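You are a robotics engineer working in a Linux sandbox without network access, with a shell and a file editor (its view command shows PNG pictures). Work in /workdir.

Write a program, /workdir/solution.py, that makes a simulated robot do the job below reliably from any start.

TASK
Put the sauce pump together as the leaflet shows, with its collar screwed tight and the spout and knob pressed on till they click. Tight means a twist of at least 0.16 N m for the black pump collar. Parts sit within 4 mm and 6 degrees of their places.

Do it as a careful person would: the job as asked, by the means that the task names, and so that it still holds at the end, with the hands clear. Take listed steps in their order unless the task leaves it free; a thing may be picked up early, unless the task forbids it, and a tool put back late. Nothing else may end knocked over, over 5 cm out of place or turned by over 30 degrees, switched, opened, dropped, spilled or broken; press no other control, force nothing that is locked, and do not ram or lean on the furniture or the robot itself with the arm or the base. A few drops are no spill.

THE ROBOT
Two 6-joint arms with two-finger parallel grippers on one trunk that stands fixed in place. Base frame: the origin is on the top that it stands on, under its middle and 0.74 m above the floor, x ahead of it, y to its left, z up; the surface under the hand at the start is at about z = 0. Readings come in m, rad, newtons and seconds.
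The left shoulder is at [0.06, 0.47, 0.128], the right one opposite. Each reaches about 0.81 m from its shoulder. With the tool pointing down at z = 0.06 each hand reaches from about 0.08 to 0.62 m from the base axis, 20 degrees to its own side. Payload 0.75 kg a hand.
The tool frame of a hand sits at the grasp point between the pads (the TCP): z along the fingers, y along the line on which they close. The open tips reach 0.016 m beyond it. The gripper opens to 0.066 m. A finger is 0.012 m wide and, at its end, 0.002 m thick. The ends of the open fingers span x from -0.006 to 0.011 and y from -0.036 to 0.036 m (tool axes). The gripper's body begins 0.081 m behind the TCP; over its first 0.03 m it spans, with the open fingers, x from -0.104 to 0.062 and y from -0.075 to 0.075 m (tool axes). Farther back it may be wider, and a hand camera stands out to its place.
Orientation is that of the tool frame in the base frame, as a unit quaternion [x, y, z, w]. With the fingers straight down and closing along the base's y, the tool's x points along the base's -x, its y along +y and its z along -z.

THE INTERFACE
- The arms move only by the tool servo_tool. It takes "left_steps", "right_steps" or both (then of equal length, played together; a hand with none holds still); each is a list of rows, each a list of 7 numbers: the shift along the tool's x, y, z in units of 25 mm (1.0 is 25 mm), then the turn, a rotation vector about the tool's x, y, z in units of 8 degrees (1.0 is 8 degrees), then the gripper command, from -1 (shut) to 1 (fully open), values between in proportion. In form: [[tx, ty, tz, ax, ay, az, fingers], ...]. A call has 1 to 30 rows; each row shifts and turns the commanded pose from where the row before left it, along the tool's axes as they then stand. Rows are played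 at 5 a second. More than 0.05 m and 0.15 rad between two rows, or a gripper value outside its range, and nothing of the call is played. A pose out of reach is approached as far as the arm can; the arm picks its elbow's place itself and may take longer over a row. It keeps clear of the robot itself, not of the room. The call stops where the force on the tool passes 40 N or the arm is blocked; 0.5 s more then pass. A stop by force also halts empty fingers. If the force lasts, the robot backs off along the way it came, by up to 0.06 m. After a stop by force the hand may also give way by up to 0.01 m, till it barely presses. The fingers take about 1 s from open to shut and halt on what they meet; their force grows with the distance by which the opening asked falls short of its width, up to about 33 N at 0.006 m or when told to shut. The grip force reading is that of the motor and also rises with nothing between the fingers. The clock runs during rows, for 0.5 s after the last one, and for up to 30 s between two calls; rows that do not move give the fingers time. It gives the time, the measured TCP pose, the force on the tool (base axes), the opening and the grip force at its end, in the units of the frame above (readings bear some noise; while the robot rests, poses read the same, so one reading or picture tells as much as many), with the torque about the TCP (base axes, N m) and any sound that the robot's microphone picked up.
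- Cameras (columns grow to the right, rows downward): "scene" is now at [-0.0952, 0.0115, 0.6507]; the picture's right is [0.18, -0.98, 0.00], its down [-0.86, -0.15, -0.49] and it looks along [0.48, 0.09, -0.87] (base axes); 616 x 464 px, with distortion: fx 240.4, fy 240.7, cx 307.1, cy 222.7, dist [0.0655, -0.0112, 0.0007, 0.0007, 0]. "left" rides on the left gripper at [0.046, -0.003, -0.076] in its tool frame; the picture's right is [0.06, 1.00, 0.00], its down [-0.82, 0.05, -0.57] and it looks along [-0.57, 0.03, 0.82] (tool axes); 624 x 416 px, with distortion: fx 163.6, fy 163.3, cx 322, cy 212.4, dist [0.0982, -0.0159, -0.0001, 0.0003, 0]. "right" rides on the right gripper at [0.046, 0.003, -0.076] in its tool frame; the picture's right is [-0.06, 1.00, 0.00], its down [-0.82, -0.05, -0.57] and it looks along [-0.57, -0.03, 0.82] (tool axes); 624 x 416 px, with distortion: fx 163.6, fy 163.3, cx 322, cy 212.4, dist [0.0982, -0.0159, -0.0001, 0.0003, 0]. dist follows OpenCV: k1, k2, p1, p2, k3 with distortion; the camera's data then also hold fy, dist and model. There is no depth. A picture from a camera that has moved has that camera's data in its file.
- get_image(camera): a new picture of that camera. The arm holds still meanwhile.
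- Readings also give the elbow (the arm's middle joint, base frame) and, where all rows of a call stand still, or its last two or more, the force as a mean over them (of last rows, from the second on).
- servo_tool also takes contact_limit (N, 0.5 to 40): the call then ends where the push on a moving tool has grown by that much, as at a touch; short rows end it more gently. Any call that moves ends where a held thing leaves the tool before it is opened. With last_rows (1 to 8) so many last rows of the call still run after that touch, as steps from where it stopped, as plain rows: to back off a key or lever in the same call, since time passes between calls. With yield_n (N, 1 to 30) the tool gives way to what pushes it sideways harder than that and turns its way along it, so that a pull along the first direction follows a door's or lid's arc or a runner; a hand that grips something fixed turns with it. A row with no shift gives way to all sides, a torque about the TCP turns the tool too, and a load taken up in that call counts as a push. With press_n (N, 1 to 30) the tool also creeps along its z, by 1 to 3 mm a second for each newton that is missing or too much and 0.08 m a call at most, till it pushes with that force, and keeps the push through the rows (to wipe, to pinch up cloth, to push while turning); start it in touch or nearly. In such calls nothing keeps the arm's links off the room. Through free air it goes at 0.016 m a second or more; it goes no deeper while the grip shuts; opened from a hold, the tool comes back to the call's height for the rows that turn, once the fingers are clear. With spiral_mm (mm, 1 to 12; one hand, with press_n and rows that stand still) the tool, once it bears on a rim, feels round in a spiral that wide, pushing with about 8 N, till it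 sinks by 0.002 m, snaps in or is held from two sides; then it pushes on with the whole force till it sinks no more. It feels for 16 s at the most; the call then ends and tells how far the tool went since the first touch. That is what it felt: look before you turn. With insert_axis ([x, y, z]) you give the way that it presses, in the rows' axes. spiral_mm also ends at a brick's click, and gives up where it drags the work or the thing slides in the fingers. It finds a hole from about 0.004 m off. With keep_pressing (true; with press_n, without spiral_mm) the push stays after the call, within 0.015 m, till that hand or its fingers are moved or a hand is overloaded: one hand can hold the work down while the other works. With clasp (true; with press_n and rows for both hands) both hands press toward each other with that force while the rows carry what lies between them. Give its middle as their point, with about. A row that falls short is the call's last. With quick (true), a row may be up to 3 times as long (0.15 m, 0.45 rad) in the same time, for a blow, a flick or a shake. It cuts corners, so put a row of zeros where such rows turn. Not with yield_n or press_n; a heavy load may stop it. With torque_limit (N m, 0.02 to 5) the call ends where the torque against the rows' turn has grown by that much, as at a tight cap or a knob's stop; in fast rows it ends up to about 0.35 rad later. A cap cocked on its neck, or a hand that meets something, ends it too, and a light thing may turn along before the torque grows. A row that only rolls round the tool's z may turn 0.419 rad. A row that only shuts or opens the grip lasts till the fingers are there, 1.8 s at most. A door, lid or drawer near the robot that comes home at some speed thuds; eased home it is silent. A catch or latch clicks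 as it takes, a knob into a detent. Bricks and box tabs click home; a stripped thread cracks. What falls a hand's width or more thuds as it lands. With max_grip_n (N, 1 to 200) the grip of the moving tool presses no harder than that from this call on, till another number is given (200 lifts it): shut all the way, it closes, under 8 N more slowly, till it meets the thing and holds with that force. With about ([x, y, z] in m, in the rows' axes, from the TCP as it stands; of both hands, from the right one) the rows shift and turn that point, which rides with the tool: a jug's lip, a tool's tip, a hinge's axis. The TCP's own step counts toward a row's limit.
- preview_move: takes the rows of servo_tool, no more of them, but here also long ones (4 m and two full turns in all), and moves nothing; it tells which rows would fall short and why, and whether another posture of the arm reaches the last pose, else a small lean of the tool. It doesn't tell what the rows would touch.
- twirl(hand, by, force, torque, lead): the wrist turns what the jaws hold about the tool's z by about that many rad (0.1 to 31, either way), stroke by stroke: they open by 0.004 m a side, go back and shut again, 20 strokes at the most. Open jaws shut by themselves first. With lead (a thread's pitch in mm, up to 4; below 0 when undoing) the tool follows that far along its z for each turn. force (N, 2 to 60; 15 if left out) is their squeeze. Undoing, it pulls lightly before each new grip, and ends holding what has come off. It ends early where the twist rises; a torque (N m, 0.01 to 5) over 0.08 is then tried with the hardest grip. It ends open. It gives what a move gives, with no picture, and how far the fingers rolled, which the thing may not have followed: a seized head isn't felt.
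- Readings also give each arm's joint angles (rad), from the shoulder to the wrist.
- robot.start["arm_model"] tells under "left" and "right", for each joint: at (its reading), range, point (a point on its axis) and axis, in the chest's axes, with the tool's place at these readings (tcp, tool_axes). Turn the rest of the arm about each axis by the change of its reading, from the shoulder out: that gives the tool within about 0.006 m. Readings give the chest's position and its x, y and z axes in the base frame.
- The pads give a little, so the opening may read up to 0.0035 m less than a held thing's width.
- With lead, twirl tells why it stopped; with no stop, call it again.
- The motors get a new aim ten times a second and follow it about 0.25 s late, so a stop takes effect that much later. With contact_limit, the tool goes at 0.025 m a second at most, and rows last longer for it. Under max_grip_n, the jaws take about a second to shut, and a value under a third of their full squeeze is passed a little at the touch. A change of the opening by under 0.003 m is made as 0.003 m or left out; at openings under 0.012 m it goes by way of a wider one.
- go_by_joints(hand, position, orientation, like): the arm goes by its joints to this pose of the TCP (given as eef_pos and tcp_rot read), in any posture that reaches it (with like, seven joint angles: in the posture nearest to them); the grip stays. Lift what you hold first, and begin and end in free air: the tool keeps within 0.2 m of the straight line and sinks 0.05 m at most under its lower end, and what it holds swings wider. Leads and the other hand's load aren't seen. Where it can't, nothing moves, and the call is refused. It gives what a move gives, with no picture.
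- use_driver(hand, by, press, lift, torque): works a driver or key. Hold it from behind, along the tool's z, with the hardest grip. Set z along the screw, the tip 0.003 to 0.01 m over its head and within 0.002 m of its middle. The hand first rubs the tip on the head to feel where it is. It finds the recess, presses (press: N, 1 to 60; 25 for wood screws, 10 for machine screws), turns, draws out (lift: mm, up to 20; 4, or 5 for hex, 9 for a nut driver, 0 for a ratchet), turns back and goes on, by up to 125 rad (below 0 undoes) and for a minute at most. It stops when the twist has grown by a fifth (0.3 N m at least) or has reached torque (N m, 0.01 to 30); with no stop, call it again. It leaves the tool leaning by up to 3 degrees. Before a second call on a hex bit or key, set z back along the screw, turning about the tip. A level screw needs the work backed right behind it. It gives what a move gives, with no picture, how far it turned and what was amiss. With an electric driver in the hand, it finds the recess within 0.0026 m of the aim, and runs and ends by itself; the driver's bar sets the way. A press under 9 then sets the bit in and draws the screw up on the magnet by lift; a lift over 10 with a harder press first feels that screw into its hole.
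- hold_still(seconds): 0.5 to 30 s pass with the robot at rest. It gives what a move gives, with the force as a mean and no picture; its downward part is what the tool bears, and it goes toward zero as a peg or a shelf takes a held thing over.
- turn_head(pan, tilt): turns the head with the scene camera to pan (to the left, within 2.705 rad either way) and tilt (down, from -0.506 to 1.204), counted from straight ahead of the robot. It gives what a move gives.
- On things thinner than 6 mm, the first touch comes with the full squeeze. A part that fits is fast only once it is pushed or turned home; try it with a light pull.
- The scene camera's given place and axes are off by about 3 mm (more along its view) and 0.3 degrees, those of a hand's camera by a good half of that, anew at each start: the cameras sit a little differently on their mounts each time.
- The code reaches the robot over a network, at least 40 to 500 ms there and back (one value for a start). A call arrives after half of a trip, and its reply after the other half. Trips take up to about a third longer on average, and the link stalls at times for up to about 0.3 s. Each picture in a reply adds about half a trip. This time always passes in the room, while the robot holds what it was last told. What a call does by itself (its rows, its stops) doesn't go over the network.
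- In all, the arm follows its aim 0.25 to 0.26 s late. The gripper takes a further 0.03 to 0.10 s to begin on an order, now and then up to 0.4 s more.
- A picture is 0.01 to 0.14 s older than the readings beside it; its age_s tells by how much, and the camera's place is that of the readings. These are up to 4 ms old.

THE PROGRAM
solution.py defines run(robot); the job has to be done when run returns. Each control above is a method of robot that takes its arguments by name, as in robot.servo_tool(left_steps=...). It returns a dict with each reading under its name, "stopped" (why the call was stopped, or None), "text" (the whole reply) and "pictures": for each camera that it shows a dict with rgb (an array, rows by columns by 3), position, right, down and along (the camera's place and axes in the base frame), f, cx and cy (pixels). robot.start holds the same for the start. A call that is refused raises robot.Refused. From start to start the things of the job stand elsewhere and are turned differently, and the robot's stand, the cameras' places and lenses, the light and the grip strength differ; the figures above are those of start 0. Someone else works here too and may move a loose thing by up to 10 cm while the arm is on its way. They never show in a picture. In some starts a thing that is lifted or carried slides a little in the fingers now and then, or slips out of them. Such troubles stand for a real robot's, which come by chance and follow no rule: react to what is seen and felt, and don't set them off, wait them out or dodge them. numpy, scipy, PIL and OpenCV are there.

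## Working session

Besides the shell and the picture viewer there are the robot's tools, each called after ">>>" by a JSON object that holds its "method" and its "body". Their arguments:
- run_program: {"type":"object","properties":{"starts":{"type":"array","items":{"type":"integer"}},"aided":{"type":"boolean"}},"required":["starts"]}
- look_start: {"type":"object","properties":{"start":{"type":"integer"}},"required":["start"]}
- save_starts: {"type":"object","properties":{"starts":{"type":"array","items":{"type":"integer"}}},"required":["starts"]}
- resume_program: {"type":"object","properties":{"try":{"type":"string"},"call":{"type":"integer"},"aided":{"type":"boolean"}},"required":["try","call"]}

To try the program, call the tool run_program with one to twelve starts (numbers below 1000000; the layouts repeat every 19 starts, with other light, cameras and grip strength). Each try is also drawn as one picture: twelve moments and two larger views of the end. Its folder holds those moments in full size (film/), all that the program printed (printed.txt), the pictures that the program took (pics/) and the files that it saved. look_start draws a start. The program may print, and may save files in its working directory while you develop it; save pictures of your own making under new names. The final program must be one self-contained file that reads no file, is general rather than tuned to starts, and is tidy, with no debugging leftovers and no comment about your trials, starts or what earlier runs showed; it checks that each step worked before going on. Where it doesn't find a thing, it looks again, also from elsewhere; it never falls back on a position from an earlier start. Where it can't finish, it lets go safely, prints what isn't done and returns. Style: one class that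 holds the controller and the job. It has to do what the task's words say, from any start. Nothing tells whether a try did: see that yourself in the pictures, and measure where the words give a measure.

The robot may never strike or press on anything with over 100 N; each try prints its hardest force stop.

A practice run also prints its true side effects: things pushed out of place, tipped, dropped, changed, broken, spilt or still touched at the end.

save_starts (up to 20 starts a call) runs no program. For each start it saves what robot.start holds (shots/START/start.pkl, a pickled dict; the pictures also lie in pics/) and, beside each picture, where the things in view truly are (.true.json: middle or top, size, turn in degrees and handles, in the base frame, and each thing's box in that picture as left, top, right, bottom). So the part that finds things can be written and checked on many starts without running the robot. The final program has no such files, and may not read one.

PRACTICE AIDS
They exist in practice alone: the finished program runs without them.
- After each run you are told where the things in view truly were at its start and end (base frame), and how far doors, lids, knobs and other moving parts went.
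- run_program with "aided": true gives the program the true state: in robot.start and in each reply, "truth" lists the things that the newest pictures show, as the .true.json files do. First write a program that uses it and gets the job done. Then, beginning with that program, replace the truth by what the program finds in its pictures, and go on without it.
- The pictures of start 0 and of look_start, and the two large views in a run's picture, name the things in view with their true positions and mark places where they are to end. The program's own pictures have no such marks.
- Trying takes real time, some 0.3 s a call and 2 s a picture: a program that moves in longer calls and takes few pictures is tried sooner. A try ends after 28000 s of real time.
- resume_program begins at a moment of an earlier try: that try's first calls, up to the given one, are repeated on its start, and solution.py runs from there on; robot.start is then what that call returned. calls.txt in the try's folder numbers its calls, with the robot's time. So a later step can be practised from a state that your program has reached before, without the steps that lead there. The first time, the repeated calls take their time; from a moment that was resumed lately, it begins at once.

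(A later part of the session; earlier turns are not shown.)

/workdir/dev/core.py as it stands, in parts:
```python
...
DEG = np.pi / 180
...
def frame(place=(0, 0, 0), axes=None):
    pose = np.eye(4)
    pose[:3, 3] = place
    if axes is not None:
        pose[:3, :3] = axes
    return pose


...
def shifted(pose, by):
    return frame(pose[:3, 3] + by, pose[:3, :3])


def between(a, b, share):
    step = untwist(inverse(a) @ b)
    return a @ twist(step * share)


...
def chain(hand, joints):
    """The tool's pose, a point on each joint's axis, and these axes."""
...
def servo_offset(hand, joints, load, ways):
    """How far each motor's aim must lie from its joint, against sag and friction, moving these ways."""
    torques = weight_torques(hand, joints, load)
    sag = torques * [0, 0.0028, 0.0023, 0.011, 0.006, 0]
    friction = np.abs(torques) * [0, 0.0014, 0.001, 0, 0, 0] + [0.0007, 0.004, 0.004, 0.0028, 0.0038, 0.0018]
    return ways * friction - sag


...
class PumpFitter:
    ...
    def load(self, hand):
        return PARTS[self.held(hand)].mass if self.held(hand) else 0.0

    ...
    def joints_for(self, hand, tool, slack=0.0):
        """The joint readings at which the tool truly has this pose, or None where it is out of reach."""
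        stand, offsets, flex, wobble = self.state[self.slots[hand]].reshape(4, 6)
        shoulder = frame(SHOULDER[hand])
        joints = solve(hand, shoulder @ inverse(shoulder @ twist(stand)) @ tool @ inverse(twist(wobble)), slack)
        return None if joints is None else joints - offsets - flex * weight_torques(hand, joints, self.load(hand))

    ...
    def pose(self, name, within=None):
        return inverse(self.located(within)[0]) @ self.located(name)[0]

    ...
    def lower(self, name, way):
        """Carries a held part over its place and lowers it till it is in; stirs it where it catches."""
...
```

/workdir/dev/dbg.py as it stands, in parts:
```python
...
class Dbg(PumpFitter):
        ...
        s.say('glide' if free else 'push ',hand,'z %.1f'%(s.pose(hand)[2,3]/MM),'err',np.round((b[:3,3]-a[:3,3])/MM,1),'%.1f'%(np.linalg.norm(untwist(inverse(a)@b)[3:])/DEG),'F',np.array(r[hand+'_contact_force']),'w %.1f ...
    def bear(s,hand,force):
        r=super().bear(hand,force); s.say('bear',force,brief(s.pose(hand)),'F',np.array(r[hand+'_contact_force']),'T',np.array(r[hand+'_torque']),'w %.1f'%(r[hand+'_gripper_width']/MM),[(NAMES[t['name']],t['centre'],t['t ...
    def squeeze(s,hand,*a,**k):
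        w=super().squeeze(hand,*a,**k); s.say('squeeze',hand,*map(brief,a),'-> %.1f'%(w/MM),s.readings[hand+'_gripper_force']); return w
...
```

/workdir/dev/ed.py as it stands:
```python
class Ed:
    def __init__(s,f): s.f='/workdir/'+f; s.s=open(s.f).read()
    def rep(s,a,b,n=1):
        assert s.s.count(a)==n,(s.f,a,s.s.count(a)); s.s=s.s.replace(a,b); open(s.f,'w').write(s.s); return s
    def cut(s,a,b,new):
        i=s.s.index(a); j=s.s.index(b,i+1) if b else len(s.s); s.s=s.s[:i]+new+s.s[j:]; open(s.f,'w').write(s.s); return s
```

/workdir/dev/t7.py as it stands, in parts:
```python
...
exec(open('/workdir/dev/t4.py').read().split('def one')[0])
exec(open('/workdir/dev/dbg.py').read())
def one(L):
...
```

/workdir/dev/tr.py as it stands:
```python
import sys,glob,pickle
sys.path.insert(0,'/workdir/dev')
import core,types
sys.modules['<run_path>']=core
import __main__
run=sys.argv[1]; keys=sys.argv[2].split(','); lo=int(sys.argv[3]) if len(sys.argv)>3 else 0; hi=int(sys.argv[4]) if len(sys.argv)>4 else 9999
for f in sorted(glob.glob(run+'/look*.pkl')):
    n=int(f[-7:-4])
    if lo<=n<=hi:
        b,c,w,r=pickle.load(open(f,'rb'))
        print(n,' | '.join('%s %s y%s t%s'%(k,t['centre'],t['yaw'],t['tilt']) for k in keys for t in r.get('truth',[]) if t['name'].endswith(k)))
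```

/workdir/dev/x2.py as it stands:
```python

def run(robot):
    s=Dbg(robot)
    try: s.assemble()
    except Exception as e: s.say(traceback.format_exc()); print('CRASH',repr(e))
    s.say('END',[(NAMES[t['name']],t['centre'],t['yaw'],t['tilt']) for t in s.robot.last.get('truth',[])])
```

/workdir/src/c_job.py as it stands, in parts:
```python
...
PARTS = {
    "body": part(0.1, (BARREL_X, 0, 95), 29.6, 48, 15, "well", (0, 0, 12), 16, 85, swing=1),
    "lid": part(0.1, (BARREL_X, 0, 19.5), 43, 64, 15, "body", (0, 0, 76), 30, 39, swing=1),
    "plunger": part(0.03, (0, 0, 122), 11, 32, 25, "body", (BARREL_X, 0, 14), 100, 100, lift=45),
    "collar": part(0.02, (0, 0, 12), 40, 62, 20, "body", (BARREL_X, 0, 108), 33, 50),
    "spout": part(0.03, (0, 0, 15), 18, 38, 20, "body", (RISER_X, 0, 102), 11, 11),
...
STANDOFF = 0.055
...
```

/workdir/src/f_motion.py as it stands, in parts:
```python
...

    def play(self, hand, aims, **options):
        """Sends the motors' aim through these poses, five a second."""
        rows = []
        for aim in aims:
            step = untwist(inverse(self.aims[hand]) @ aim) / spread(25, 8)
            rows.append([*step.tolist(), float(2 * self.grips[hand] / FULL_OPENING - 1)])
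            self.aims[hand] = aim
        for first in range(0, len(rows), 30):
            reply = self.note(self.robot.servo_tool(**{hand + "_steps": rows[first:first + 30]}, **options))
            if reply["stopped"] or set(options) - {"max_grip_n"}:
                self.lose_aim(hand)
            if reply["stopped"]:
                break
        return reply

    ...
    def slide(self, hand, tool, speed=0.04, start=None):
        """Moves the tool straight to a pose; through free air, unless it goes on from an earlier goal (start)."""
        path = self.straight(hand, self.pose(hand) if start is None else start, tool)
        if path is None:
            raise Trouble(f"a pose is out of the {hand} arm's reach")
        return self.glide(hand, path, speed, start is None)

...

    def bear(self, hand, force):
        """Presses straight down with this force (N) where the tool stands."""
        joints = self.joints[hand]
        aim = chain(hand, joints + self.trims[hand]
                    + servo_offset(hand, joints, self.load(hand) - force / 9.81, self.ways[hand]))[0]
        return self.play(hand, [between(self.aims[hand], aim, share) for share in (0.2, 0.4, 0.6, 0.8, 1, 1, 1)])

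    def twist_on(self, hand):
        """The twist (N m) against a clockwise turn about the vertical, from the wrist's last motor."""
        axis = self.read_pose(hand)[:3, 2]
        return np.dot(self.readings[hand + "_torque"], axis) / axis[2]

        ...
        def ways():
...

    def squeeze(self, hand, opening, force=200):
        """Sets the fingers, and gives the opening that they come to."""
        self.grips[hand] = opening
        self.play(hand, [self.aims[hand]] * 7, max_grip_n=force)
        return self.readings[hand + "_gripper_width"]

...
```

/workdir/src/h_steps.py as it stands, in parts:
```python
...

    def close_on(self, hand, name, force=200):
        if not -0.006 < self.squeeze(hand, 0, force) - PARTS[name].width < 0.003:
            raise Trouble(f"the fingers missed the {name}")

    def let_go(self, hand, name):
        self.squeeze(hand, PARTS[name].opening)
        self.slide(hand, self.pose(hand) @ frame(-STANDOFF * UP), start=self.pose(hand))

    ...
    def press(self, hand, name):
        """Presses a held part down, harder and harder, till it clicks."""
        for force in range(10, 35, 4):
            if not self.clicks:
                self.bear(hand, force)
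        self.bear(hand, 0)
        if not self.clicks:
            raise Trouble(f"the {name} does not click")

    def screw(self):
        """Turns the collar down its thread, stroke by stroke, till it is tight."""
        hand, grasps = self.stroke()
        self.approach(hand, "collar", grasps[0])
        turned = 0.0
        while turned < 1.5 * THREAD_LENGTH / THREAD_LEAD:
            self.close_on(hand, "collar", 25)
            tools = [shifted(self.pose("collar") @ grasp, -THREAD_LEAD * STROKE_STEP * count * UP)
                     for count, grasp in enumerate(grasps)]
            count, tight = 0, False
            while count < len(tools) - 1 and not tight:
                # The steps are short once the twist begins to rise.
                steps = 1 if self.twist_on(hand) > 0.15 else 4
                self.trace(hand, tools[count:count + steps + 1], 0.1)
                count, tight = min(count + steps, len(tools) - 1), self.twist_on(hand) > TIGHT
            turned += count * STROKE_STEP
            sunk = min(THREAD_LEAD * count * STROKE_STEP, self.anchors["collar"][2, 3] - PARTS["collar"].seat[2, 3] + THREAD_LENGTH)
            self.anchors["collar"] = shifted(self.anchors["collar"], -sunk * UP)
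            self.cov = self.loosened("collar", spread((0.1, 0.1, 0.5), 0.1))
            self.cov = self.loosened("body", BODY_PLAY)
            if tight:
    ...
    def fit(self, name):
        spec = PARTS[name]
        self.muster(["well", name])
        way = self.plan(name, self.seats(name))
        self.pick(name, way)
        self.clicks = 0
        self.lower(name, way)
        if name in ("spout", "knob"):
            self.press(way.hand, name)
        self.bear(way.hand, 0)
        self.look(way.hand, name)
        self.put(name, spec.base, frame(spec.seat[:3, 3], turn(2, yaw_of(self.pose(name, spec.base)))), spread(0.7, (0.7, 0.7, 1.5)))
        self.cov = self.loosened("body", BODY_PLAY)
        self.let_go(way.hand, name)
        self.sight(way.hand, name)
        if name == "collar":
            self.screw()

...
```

View /workdir/dev/v.png

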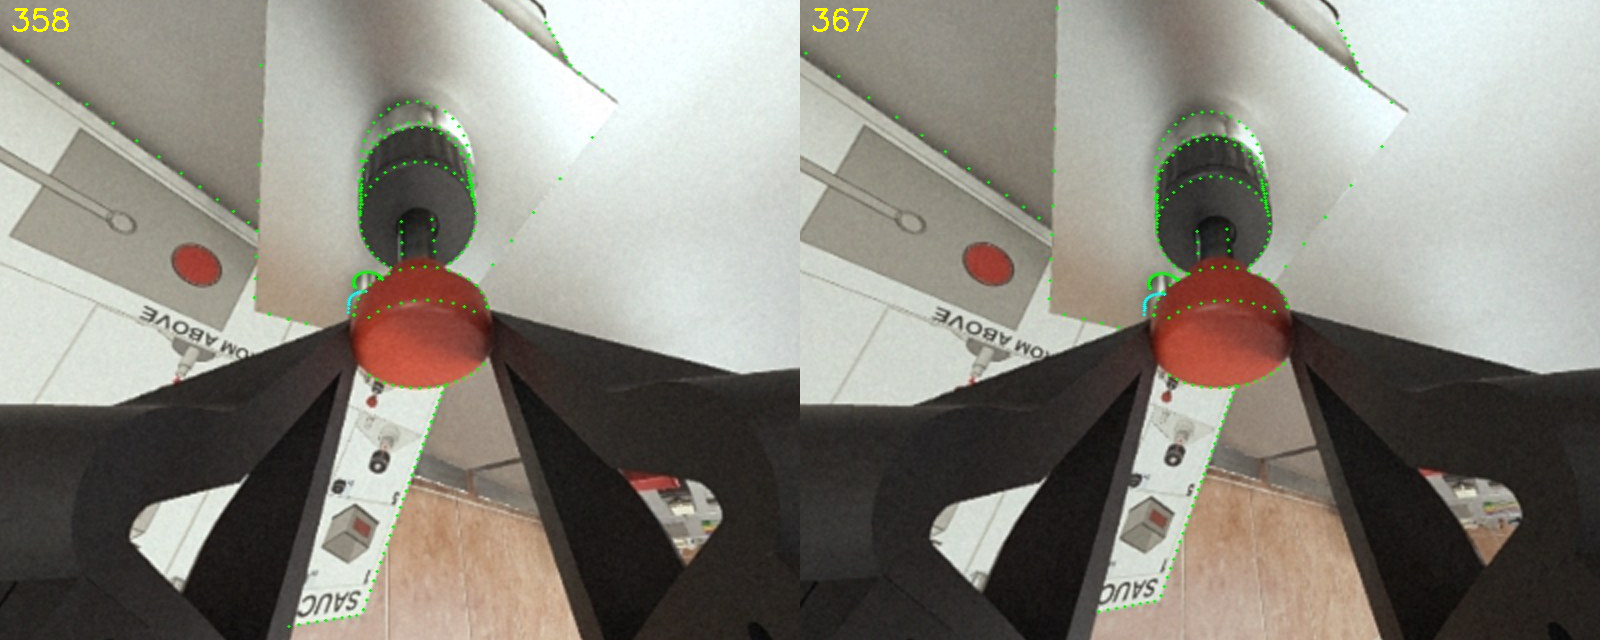

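```bash
cd /workdir && python3 - <<'E'
import sys; sys.path.insert(0,'/workdir/dev')
from ed import Ed
Ed('src/c_job.py').rep('5 * DEG\nTIGHT','3 * DEG\nTIGHT')
Ed('src/f_motion.py').rep('''            if reply["stopped"] or set(options) - {"max_grip_n"}:
''','''            if reply["stopped"] or "out of reach" in reply["text"]:
''').cut('    def bear(self','    def twist_on','''    def bear(self, hand, force, tool=None):
        """Presses straight down with this force (N), at a pose or where the tool stands."""
        joints = self.joints[hand] if tool is None else self.joints_for(hand, tool, 0.1)
        aim = chain(hand, joints + self.trims[hand]
                    + servo_offset(hand, joints, self.load(hand) - force / 9.81, self.ways[hand]))[0]
        return self.play(hand, [between(self.aims[hand], aim, share) for share in (0.25, 0.5, 0.75, 1, 1, 1)])

''').rep('''    def squeeze(self, hand, opening, force=200):''','''    def squeeze(self, hand, opening):''').rep(', max_grip_n=force)',')').rep('def play(self, hand, aims, **options)','def play(self, hand, aims)').rep(']}, **options))',']}))')
Ed('src/h_steps.py').cut('        for force in range(10, 35, 4)','        if not self.clicks:\n            raise','''        start = tool = self.pose(hand)
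        for force in range(10, 55, 4):
            if self.clicks or self.readings[hand + "_contact_force"][2] > 31:
                break
            self.bear(hand, force, tool)
            tool = shifted(tool, (start - self.pose(hand))[:3, 3] * [0.7, 0.7, 0])
        self.bear(hand, 0)
''').rep('''name, force=200):
        if not -0.006 < self.squeeze(hand, 0, force)''','''name):
        if not -0.006 < self.squeeze(hand, 0)''').rep('"collar", 25)','"collar")').rep('> 0.15 else 4','> 0.17 else 5').rep('''        self.squeeze(hand, PARTS[name].opening)
        self.slide(hand, self.pose(hand) @ frame(-STANDOFF''','''        self.bear(hand, 0)
        self.squeeze(hand, PARTS[name].opening)
        self.slide(hand, self.pose(hand) @ frame(-STANDOFF''').rep('''        self.bear(way.hand, 0)
''','')
Ed('dev/dbg.py').rep('''def bear(s,hand,force):
        r=super().bear(hand,force)''','''def bear(s,hand,force,tool=None):
        r=super().bear(hand,force,tool)''').rep('''    def squeeze(s''','''    def play(s,hand,aims):
        r=super().play(hand,aims); pickle.dump((s.robot.n,hand,s.aims[hand],s.joints[hand],r[hand+'_contact_force'],r[hand+'_torque'],s.load(hand),hand in s.astray,s.ways[hand].copy(),s.trims[hand].copy(),s.grips[hand]),open('motor.pkl','ab')); return r
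    def squeeze(s''')
E
dev/build.sh dev/tools.py dev/dbg.py dev/x2.py
```

```text
(no output)
```

>>> {"method": "run_program", "body": {"starts": [0,1,2,3], "aided": true}}

```text
start 0: the program ran to its end; ended at 138 s after 63 calls; force stops 0; side effects: sp lid is still touched; picture: runs/016_start0/film.png
truly, at the start (base frame, m): steel sauce well middle [0.333, -0.055, 0.048], turned -63.0 degrees; pump body middle [0.161, -0.003, 0.057], turned -69.0 degrees; pump lid middle [0.41, 0.203, 0.012], turned -144.0 degrees; pump plunger middle [0.469, -0.223, 0.078], turned -85.0 degrees; black pump collar middle [0.475, 0.015, 0.01], turned 88.0 degrees; pump spout middle [0.476, -0.31, 0.05], turned -85.0 degrees; red pump knob middle [0.322, -0.214, 0.014], turned 143.0 degrees; leaflet middle [0.638, -0.052, 0.133], turned -92.0 degrees; end fork middle [0.23, -1.038, 0.016], turned -90.0 degrees; pump parts holder middle [0.471, -0.253, 0.026], turned -85.0 degrees
truly, at the end (base frame, m): steel sauce well middle [0.333, -0.055, 0.048], turned -63.0 degrees; pump body middle [0.333, -0.054, 0.069], turned 118.0 degrees; pump lid middle [0.335, -0.052, 0.155], turned 117.0 degrees; pump plunger middle [0.469, -0.223, 0.078], turned -85.0 degrees; black pump collar middle [0.475, 0.015, 0.01], turned 88.0 degrees; pump spout middle [0.476, -0.31, 0.05], turned -85.0 degrees; red pump knob middle [0.322, -0.214, 0.014], turned 143.0 degrees; pump parts holder middle [0.471, -0.253, 0.026], turned -85.0 degrees; leaflet middle [0.638, -0.052, 0.133], turned -92.0 degrees
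Setback: the well is not where it was expected
CRASH Trouble('no recovery')

start 1: the program ran to its end; ended at 652 s after 347 calls; force stops 0; side effects: none; picture: runs/016_start1/film.png
truly, at the start (base frame, m): steel sauce well middle [0.204, -0.043, 0.048], turned 78.0 degrees; pump body middle [0.44, 0.164, 0.057], turned 164.0 degrees; pump lid middle [0.176, 0.174, 0.012], turned 158.0 degrees; pump plunger middle [0.478, -0.255, 0.078], turned -111.0 degrees; black pump collar middle [0.226, -0.184, 0.01], turned -142.0 degrees; pump spout middle [0.447, -0.337, 0.05], turned -111.0 degrees; red pump knob middle [0.325, -0.012, 0.014], turned 33.0 degrees; pump parts holder middle [0.467, -0.283, 0.026], turned -111.0 degrees; leaflet middle [0.625, 0.028, 0.133], turned -90.0 degrees
truly, at the end (base frame, m): steel sauce well middle [0.205, -0.043, 0.048], turned 78.0 degrees; pump body middle [0.206, -0.042, 0.069], turned -102.0 degrees; pump lid middle [0.205, -0.042, 0.1], turned -102.0 degrees; pump plunger middle [0.212, -0.011, 0.098], turned -59.0 degrees; black pump collar middle [0.212, -0.011, 0.122], turned 125.0 degrees; pump spout middle [0.192, -0.108, 0.128], turned -102.0 degrees; red pump knob middle [0.212, -0.011, 0.172], turned -32.0 degrees; pump parts holder middle [0.467, -0.283, 0.026], turned -111.0 degrees

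start 2: the program ran to its end; ended at 824 s after 369 calls; force stops 0; side effects: none; picture: runs/016_start2/film.png
truly, at the start (base frame, m): steel sauce well middle [0.362, 0.013, 0.048], turned -162.0 degrees; pump body middle [0.381, 0.271, 0.057], turned -13.0 degrees; pump lid middle [0.126, 0.048, 0.012], turned 92.0 degrees; pump plunger middle [0.379, -0.189, 0.078], turned -116.0 degrees; black pump collar middle [0.213, -0.196, 0.01], turned 39.0 degrees; pump spout middle [0.34, -0.268, 0.05], turned -116.0 degrees; red pump knob middle [0.127, -0.121, 0.014], turned 91.0 degrees; pump parts holder middle [0.365, -0.216, 0.026], turned -116.0 degrees; leaflet middle [0.588, -0.015, 0.133], turned -95.0 degrees
truly, at the end (base frame, m): steel sauce well middle [0.363, 0.014, 0.048], turned -162.0 degrees; pump body middle [0.364, 0.014, 0.069], turned 17.0 degrees; pump lid middle [0.364, 0.014, 0.1], turned 18.0 degrees; pump plunger middle [0.334, 0.005, 0.098], turned -99.0 degrees; black pump collar middle [0.334, 0.005, 0.122], turned 44.0 degrees; pump spout middle [0.423, 0.046, 0.128], turned 37.0 degrees; red pump knob middle [0.334, 0.005, 0.172], turned 120.0 degrees; pump parts holder middle [0.365, -0.217, 0.026], turned -116.0 degrees

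start 3: the program ran to its end; ended at 177 s after 86 calls; force stops 0; side effects: sp lid is still touched; picture: runs/016_start3/film.png
truly, at the start (base frame, m): steel sauce well middle [0.284, 0.057, 0.048], turned -83.0 degrees; pump body middle [0.404, 0.372, 0.057], turned -62.0 degrees; pump lid middle [0.208, 0.291, 0.012], turned -151.0 degrees; pump plunger middle [0.297, -0.089, 0.078], turned -106.0 degrees; black pump collar middle [0.175, 0.162, 0.01], turned -103.0 degrees; pump spout middle [0.274, -0.173, 0.05], turned -106.0 degrees; red pump knob middle [0.099, 0.052, 0.014], turned 150.0 degrees; pump parts holder middle [0.289, -0.118, 0.026], turned -106.0 degrees; leaflet middle [0.542, 0.061, 0.133], turned -84.0 degrees
truly, at the end (base frame, m): steel sauce well middle [0.284, 0.057, 0.048], turned -83.0 degrees; pump body middle [0.286, 0.056, 0.069], turned -83.0 degrees; pump lid middle [0.287, 0.056, 0.107], turned -81.0 degrees; pump plunger middle [0.297, -0.089, 0.078], turned -106.0 degrees; black pump collar middle [0.175, 0.162, 0.01], turned -103.0 degrees; pump spout middle [0.274, -0.173, 0.05], turned -106.0 degrees; red pump knob middle [0.099, 0.052, 0.014], turned 150.0 degrees; pump parts holder middle [0.289, -0.118, 0.026], turned -106.0 degrees; leaflet middle [0.542, 0.061, 0.133], turned -84.0 degrees
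Setback: the lid does not go into its place
CRASH Trouble('no recovery')
```

```bash
cd /workdir; cat > dev/sum.sh <<'E'
#!/bin/bash
for d in "$@"; do echo "== $d"; grep '>>\|!!\|= plan\|= find False' $d/log.txt | grep -v '!! fit\|!! assemble\|!! approach\|!! pick\|!! lower.*lower' | sed 's/  */ /g' | cut -c1-200; done
E
chmod +x dev/sum.sh; dev/sum.sh runs/016_*
```

```text
== runs/016_start0
 20 54 = plan {cost=0.179 hand=right tilt=7.5 heading=270} 0.3s 
 50 109 = plan {cost=1.1 hand=left tilt=30 heading=210} 0.1s 
 63 138 !! lower Trouble('the well is not where it was expected')
 63 138 !! recover Trouble('no recovery')
== runs/016_start1
 20 56 = plan {cost=0.1086 hand=left tilt=15 heading=90} 0.2s 
 48 104 = plan {cost=0.0931 hand=left tilt=15 heading=90} 0.2s 
 83 162 = plan {cost=0.007858 hand=right tilt=22.5 heading=135} 0.1s 
130 236 = plan {cost=0.182 hand=right tilt=22.5 heading=135} 0.6s 
283 531 = plan {cost=0.03526 hand=right tilt=22.5 heading=150} 0.2s 
309 580 >> servo_tool None heard: snap
315 590 = plan {cost=0.1033 hand=right tilt=22.5 heading=150} 0.5s 
340 636 >> servo_tool None heard: snap
== runs/016_start2
 20 64 = plan {cost=0.6662 hand=left tilt=15 heading=270} 0.2s 
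 48 120 = plan {cost=0.1742 hand=right tilt=15 heading=90} 0.3s 
 85 199 = plan {cost=0.008603 hand=right tilt=22.5 heading=150} 0.1s 
136 298 = plan {cost=0.03334 hand=right tilt=15 heading=75} 0.2s 
293 649 = plan {cost=0.1304 hand=right tilt=22.5 heading=60} 0.2s 
320 709 >> servo_tool None heard: snap
326 719 = plan {cost=0.01069 hand=left tilt=22.5 heading=315} 0.2s 
362 807 >> servo_tool None heard: snap
== runs/016_start3
 20 54 = plan {cost=0.09364 hand=left tilt=15 heading=90} 0.2s 
 48 100 = plan {cost=0.09012 hand=left tilt=15 heading=90} 0.1s 
 86 177 !! lower Trouble('the lid does not go into its place')
 86 177 !! recover Trouble('no recovery')
```

```bash
cd /workdir && sed -n '/lower lid/,/Traceback/p' runs/016_start3/log.txt | cut -c1-200; python3 dev/tr.py runs/016_start3 well,body,lid 40 400; sed -n '/fit spout/,/fit knob/p' runs/016_start2/log.txt | cut -c1-200;  python3 dev/tr.py runs/016_start2 spout 294 330
```

```text
 58   117    lower lid {cost=0.09012 hand=left tilt=15 heading=90}
 58   117     travel left [281.2 88.9 175.4 y11 l165.7]
 59   123      glide left z 174.9 err [ 1.6  1.9 -0.7] 0.6 F [-2.8  7.6 -4.6] w 43.4 T 0.02
 60   123     look left well:0.90 leaflet:0.66 lid:0.86 plunger:0.74 | err lid(1.1 -0.2 0.2 -0.2 -0.3)
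 60   123        in hand lid grip pt [1.  0.1 8.8] axis [-0.251  0.005 -0.968] world [288.3 60.7 146.2 y-82 l0.7]
 61   125     glide left z 160.6 err [ 0.6 -1.4 -0.7] 0.3 F [ 0.1 -0.4  1.8] w 43.4 T -0.01
 62   125     look left well:0.87 holder:0.87 body:0.91 lid:0.86 plunger:0.74 spout:0.72 | err lid(0.8 -0.5 -0.4 0.2 0.4)
 62   125        in hand lid grip pt [1.  0.1 8.8] axis [-0.251  0.005 -0.968] world [287.1 57.4 131.6 y-82 l0.4]
 63   127     glide left z 151.0 err [-1.3 -0.5 -1.4] 0.3 F [ 4.1 -8.5 -0.4] w 43.4 T -0.02
 64   127     look left well:0.86 body:0.90 lid:0.86 plunger:0.79 | err lid(1.0 0.1 -0.4 -0.1 0.4)
 64   127        in hand lid grip pt [1.  0.1 8.8] axis [-0.251  0.005 -0.968] world [285.2 57.9 122.6 y-82 l0.4]
 65   129     glide left z 147.8 err [-1.4  0.  -0.6] 0.5 F [ 3.1 -9.3  0. ] w 43.4 T 0.01
 66   131     push  left z 146.4 err [0.7 0.  2. ] 0.4 F [ 0.1 -0.4  1.3] w 43.4 T -0.04
 67   132     push  left z 142.6 err [ 0.8 -0.2  2.3] 0.5 F [ 0.  -1.1  1.7] w 43.4 T -0.00
 68   134     push  left z 138.9 err [ 0.8 -0.3  2.6] 0.6 F [-0.4  0.1  1.7] w 43.4 T -0.01
 69   135     push  left z 135.0 err [ 0.6 -0.1  2.7] 0.6 F [ 0.8 -1.2  0.7] w 43.4 T -0.05
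 70   137     push  left z 131.0 err [0.7 0.  2.7] 0.6 F [ 0.1 -1.4  1.6] w 43.4 T -0.07
 71   138     push  left z 128.0 err [0.7 0.3 3.7] 0.6 F [0.6 0.1 1. ] w 43.4 T -0.01
 72   140     push  left z 123.1 err [ 1.  -0.2  2.7] 0.6 F [-0.7 -1.2  2.8] w 43.4 T -0.04
 73   141     push  left z 122.3 err [ 0.6 -0.4  5.9] 0.9 F [-1.9 -1.6 10.6] w 43.4 T 0.01
 74   143     push  left z 123.7 err [0.8 0.  4.1] 0.6 F [-0.5  1.  -6.9] w 43.4 T -0.04
 74   143     stir left [281.3 88.9 120.8 y11 l165.6] 0.002
 75   146      push  left z 122.8 err [ 1.1 -0.9  2.1] 0.5 F [ 3.9 -8.7 -2.4] w 43.4 T -0.04
 76   148     push  left z 122.3 err [ 1.  -0.9  5.5] 0.7 F [-1.9  1.2 10.6] w 43.4 T 0.01
 77   149     push  left z 123.2 err [ 0.8 -0.4  3.6] 0.7 F [-0.3  2.5 -5.7] w 43.4 T -0.03
 77   149     stir left [281.3 88.9 120.3 y11 l165.6] 0.003
 78   155      push  left z 123.6 err [ 1.8 -0.9  3.3] 0.4 F [ 3.9 -8.8 -1.7] w 43.4 T -0.01
 79   156     push  left z 122.3 err [ 1.2 -1.2  6. ] 1.0 F [-0.6 -0.5  9.5] w 43.4 T 0.01
 80   157     push  left z 123.9 err [ 1.  -0.4  4.3] 0.7 F [-0.2 -1.1 -7.4] w 43.4 T -0.02
 80   157     stir left [281.3 88.9 121.0 y11 l165.6] 0.004
 81   164      push  left z 123.2 err [ 1.5 -1.3  2.2] 0.7 F [ 3.6 -9.8 -2.7] w 43.4 T -0.04
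 82   166     push  left z 122.5 err [ 0.9 -0.7  5.5] 0.8 F [-0.5 -0.2  7.9] w 43.4 T 0.00
 83   167     push  left z 124.4 err [ 1.5 -1.2  4.6] 0.7 F [-1.   1.3 -7. ] w 43.4 T -0.06
 83   167     stir left [281.3 88.9 121.6 y11 l165.6] 0.005
 85   176      push  left z 123.7 err [ 1.2 -1.1  2.1] 0.5 F [  4.3 -10.8  -2.3] w 43.4 T -0.07
 86   177     push  left z 122.4 err [ 1.  -1.   4.8] 0.8 F [-2.   1.9  5.9] w 43.4 T 0.01
 86   177    !! lower Trouble('the lid does not go into its place')
 86   177   !! fit Trouble('the lid does not go into its place')
 86   177   recover
 86   177   !! recover Trouble('no recovery')
 86   177  !! assemble Trouble('no recovery')
 86   177  Traceback (most recent call last):
44 well [0.284, 0.057, 0.048] y-83.0 t0 | body [0.285, 0.057, 0.069] y-82.0 t1 | lid [0.208, 0.291, 0.012] y-151.0 t0
48 well [0.284, 0.057, 0.048] y-83.0 t0 | body [0.285, 0.057, 0.069] y-82.0 t0 | lid [0.208, 0.291, 0.012] y-151.0 t0
50 well [0.284, 0.057, 0.048] y-83.0 t0 | body [0.285, 0.057, 0.069] y-82.0 t0 | lid [0.208, 0.291, 0.012] y-151.0 t0
52 well [0.284, 0.057, 0.048] y-83.0 t0 | body [0.285, 0.057, 0.069] y-82.0 t0 | lid [0.208, 0.291, 0.012] y-151.0 t0
55 well [0.284, 0.057, 0.048] y-83.0 t0 | body [0.285, 0.057, 0.069] y-82.0 t0 | lid [0.208, 0.291, 0.012] y-151.0 t0
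58 well [0.284, 0.057, 0.048] y-83.0 t0 | body [0.285, 0.057, 0.069] y-82.0 t0 | lid [0.206, 0.291, 0.042] y-152.0 t0
60 well [0.284, 0.057, 0.048] y-83.0 t0 | body [0.285, 0.057, 0.069] y-82.0 t0 | lid [0.286, 0.059, 0.158] y-82.0 t1
62 well [0.284, 0.057, 0.048] y-83.0 t0 | body [0.285, 0.057, 0.069] y-82.0 t0 | lid [0.285, 0.056, 0.144] y-82.0 t0
64 well [0.284, 0.057, 0.048] y-83.0 t0 | body [0.285, 0.057, 0.069] y-82.0 t0 | lid [0.283, 0.056, 0.135] y-82.0 t0
293   649   fit spout
293   649    plan spout .
293   649    = plan {cost=0.1304 hand=right tilt=22.5 heading=60} 0.2s 
293   649    pick spout {cost=0.1304 hand=right tilt=22.5 heading=60}
293   649     approach right spout [-1.0 -1.7 25.0 y60 l157.5]
293   649      park left
293   649      travel right [339.4 -217.1 109.4 y-61 l156.7]
295   660       glide right z 109.4 err [2.  1.2 0.1] 0.4 F [ 5.6  8.5 -1.6] w 38.4 T 0.01
296   660      look right holder:0.87 leaflet:0.80 spout:0.80 | err spout(-0.8 0.4 -0.3 -0.8 0.1) holder(-0.1 -0.3 0.0 -0.7 0.0)
296   660         on holder spout [20.1 0.1 33.9 y-0 l1.1]
297   663      glide right z 85.4 err [-0.7  0.5  0.7] 0.2 F [1.4 1.3 3.7] w 38.4 T -0.02
298   663      look right holder:0.86 leaflet:0.86 spout:0.82 | err spout(-0.8 0.4 -0.3 -0.8 0.1) holder(-0.1 -0.3 0.0 -0.7 0.0)
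298   663         on holder spout [20.2 0.1 34.0 y-0 l1.1]
299   666      glide right z 65.7 err [-0.5 -0.5  1.2] 0.5 F [0.7 1.2 3. ] w 38.4 T -0.03
300   668      glide right z 58.1 err [-0.5 -0.3 -0.8] 0.3 F [0.9 1.4 3.6] w 38.4 T -0.04
301   668      look right holder:0.84 leaflet:0.69 spout:0.83 | err spout(-0.8 0.4 -0.3 -0.7 0.1) holder(-0.0 -0.3 0.0 -0.7 0.0)
301   668         on holder spout [20.2 0.1 34.0 y-0 l1.1]
302   671     squeeze right 0 -> 18.0 33.4
303   674     push  right z 86.3 err [-0.  -0.7 -0.7] 0.5 F [ 1.5  1.1 -5.4] w 18.0 T 0.03
304   674     look right holder:0.87 leaflet:0.89 spout:0.77 | err spout(-11.4 3.4 1.8 -17.6 -1.4)
304   674        in hand spout grip pt [-0.2  0.1  8.2] axis [-0.433  0.002 -0.901] world [352.3 -238.1 63.9 y-117 l2.6]
304   674    lower spout {cost=0.1304 hand=right tilt=22.5 heading=60}
304   674     travel right [387.7 14.7 168.2 y75 l153.9]
306   683      glide right z 165.4 err [ 0.  -0.1 -2.5] 0.6 F [10.3 11.5  2.9] w 18.0 T -0.05
307   683     look right leaflet:0.79 body:0.79 lid:0.82 plunger:0.69 collar:0.83 spout:0.84 | err spout(6.3 -10.4 1.4 -17.8 -1.3)
307   683        in hand spout grip pt [-0.3  0.   8.4] axis [-0.442 -0.002 -0.897] world [389.1 17.9 142.3 y17 l0.7]
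308   686     glide right z 154.5 err [-1.1  0.4  0.4] 0.4 F [10.1 12.2  1.3] w 18.0 T -0.02
309   686     look right leaflet:0.80 body:0.75 lid:0.82 plunger:0.67 collar:0.86 spout:0.82 | err spout(6.9 -10.8 1.2 -18.0 -0.4)
309   686        in hand spout grip pt [-0.3  0.   8.5] axis [-0.445 -0.002 -0.895] world [388.9 19.2 131.8 y18 l0.6]
310   689     glide right z 152.5 err [0.3 0.3 2.2] 0.1 F [ 8.9 10.6  1.6] w 18.0 T -0.02
311   691     push  right z 144.7 err [ 0.1 -0.1 -1.6] 0.3 F [5.6 6.7 3.4] w 18.0 T 0.02
312   693     push  right z 141.7 err [-0.4 -0.  -0.6] 0.2 F [0.5 2.1 4.2] w 18.0 T -0.04
313   695     push  right z 138.0 err [ 0.1  0.5 -0.2] 0.2 F [1.5 1.5 4.1] w 18.0 T -0.00
314   696     push  right z 137.0 err [-0.2  1.2  2.8] 0.5 F [1.2 2.5 6.5] w 18.0 T -0.05
315   698     push  right z 136.6 err [-0.2  2.5  6.5] 0.8 F [ 0.9 -1.2  9.8] w 18.0 T 0.15
315   698    press right spout
316   700     bear 10 [387.7 17.0 136.6 y75 l152.1] F [-5.6 -7.5  5.9] T [ 0.36 -0.1  -0.09] w 18.0 [('plunger', [0.334, 0.005, 0.098], 1), ('spout', [0.423, 0.047, 0.129], 1)]
317   702     bear 14 [387.9 17.0 136.4 y74 l152.2] F [ 0.7 -0.6 13.1] T [-0.14  0.23  0.08] w 18.0 [('plunger', [0.334, 0.005, 0.098], 1), ('spout', [0.423, 0.047, 0.129], 1)]
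318   704     bear 18 [388.4 15.9 136.1 y75 l152.4] F [-5.1 -6.4 13.2] T [ 0.21 -0.18 -0.06] w 18.0 [('plunger', [0.334, 0.004, 0.098], 0), ('spout', [0.424, 0.045, 0.128], 0)]
319   707     bear 22 [388.4 16.1 136.0 y74 l152.5] F [-3.5 -4.7 19.9] T [-0.03  0.11  0.05] w 18.0 [('plunger', [0.334, 0.005, 0.098], 0), ('spout', [0.424, 0.046, 0.128], 0)]
320   709     >> servo_tool None heard: snap
320   709     bear 26 [388.1 16.1 134.7 y75 l152.6] F [-6.9 -9.3 20.6] T [ 0.22 -0.17 -0.07] w 18.0 [('plunger', [0.334, 0.004, 0.098], 0), ('spout', [0.423, 0.046, 0.127], 0)]
321   711     bear 0 [387.8 16.4 134.9 y75 l152.4] F [-3.2 -2.5  6.3] T [-0.18  0.04  0.04] w 18.0 [('plunger', [0.334, 0.005, 0.098], 0), ('spout', [0.423, 0.046, 0.127], 0)]
322   711    look right lid:0.77 plunger:0.55 collar:0.83 spout:0.79 | err spout(6.6 -11.4 1.5 -19.6 1.2)
322   711       in hand spout grip pt [-0.3 -0.   8.3] axis [-0.448 -0.005 -0.894] world [389.6 20.3 112.9 y17 l1.2]
322   711    let_go right spout
323   714     bear 0 [387.2 15.8 135.0 y74 l152.2] F [-1.3 -1.8  6.5] T [-0.22  0.2   0.12] w 18.0 [('plunger', [0.334, 0.005, 0.098], 1)]
324   717     squeeze right 0.038 -> 37.8 0.0
325   719     push  right z 179.8 err [ 0.6  0.9 -2.4] 0.2 F [7.7 9.4 1.3] w 37.8 T 0.05
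326   719    look right well:0.78 leaflet:0.67 lid:0.82 plunger:0.74 collar:0.86 spout:0.73 | err spout(6.2 -10.4 1.5 -17.3 0.8)
326   719       on body spout [31.5 -0.3 101.7 y2 l0.6]
326   719   fit knob
296 spout [0.34, -0.268, 0.05] y-116.0 t1
298 spout [0.34, -0.268, 0.05] y-116.0 t1
301 spout [0.34, -0.268, 0.05] y-116.0 t1
304 spout [0.352, -0.272, 0.077] y-99.0 t4
307 spout [0.423, 0.043, 0.156] y35.0 t2
309 spout [0.422, 0.045, 0.146] y36.0 t1
322 spout [0.423, 0.046, 0.127] y37.0 t0
326 spout [0.423, 0.046, 0.128] y37.0 t0
330 spout [0.423, 0.046, 0.128] y37.0 t0
```

```bash
cd /workdir; ls; ls dev src runs; wc -l src/*.py; cat dev/build.sh
```

```text
dev
pics
runs
shots
solution.py
src
start0
dev:
a.txt
build.sh
c1.py
c2.py
c3.py
c4.py
c5.py
core.py
dbg.py
dim.json
e1.py
e2.py
e3.py
e4.py
ed.py
f0.pkl
f1.pkl
f10.pkl
f11.pkl
f12.pkl
f13.pkl
f14.pkl
f15.pkl
f16.pkl
f17.pkl
f18.pkl
f2.pkl
f3.pkl
f4.pkl
f5.pkl
f6.pkl
f7.pkl
f8.pkl
f9.pkl
kin.py
lib0.py
lk.py
m0.png
m1.png
m2.png
m3.png
m4.png
ol.py
ov.py
s0.png
s1.png
s1.py
s10.png
s11.png
s12.png
s13.png
s14.png
s15.png
s16.png
s17.png
s18.png
s2.png
s2.py
s3.png
s4.png
s5.png
s6.png
s7.png
s8.png
s9.png
sheet.py
spout.pkl
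sum.sh
t1.py
t2.py
t3.py
t4.py
t5.py
t6.py
t7.py
tab.py
tools.py
tr.py
u1.py
u2.py
v.png
v2.png
vis.py
x1.py
x2.py
x3.py

runs:
002_start1
003_start4
004_start4
005_start1
005_start16
005_start3
006_start25
006_start4
007_start4
008_start19
008_start20
008_start21
008_start22
008_start24
008_start25
008_start26
008_start27
008_start28
008_start29
009_start30
009_start31
009_start32
009_start33
009_start34
009_start35
009_start36
009_start37
010_start4
011_start4
012_start16
012_start4
013_start4
014_start10
014_start4
015_start10
016_start0
016_start1
016_start2
016_start3

src:
a_base.py
b_shapes.py
c_job.py
d_filter.py
e_vision.py
f_motion.py
g_plan.py
h_steps.py
  156 src/a_base.py
  313 src/b_shapes.py
   45 src/c_job.py
  135 src/d_filter.py
  246 src/e_vision.py
  167 src/f_motion.py
   99 src/g_plan.py
  209 src/h_steps.py
 1370 total
#!/bin/bash
# build.sh [extra files]: concatenates src (+ extras) into solution.py; dev/core.py is always the plain build
cd /workdir
cat src/*.py > dev/core.py
cat src/*.py "$@" > solution.py
python3 -c "import ast;ast.parse(open('/workdir/solution.py').read())"
```

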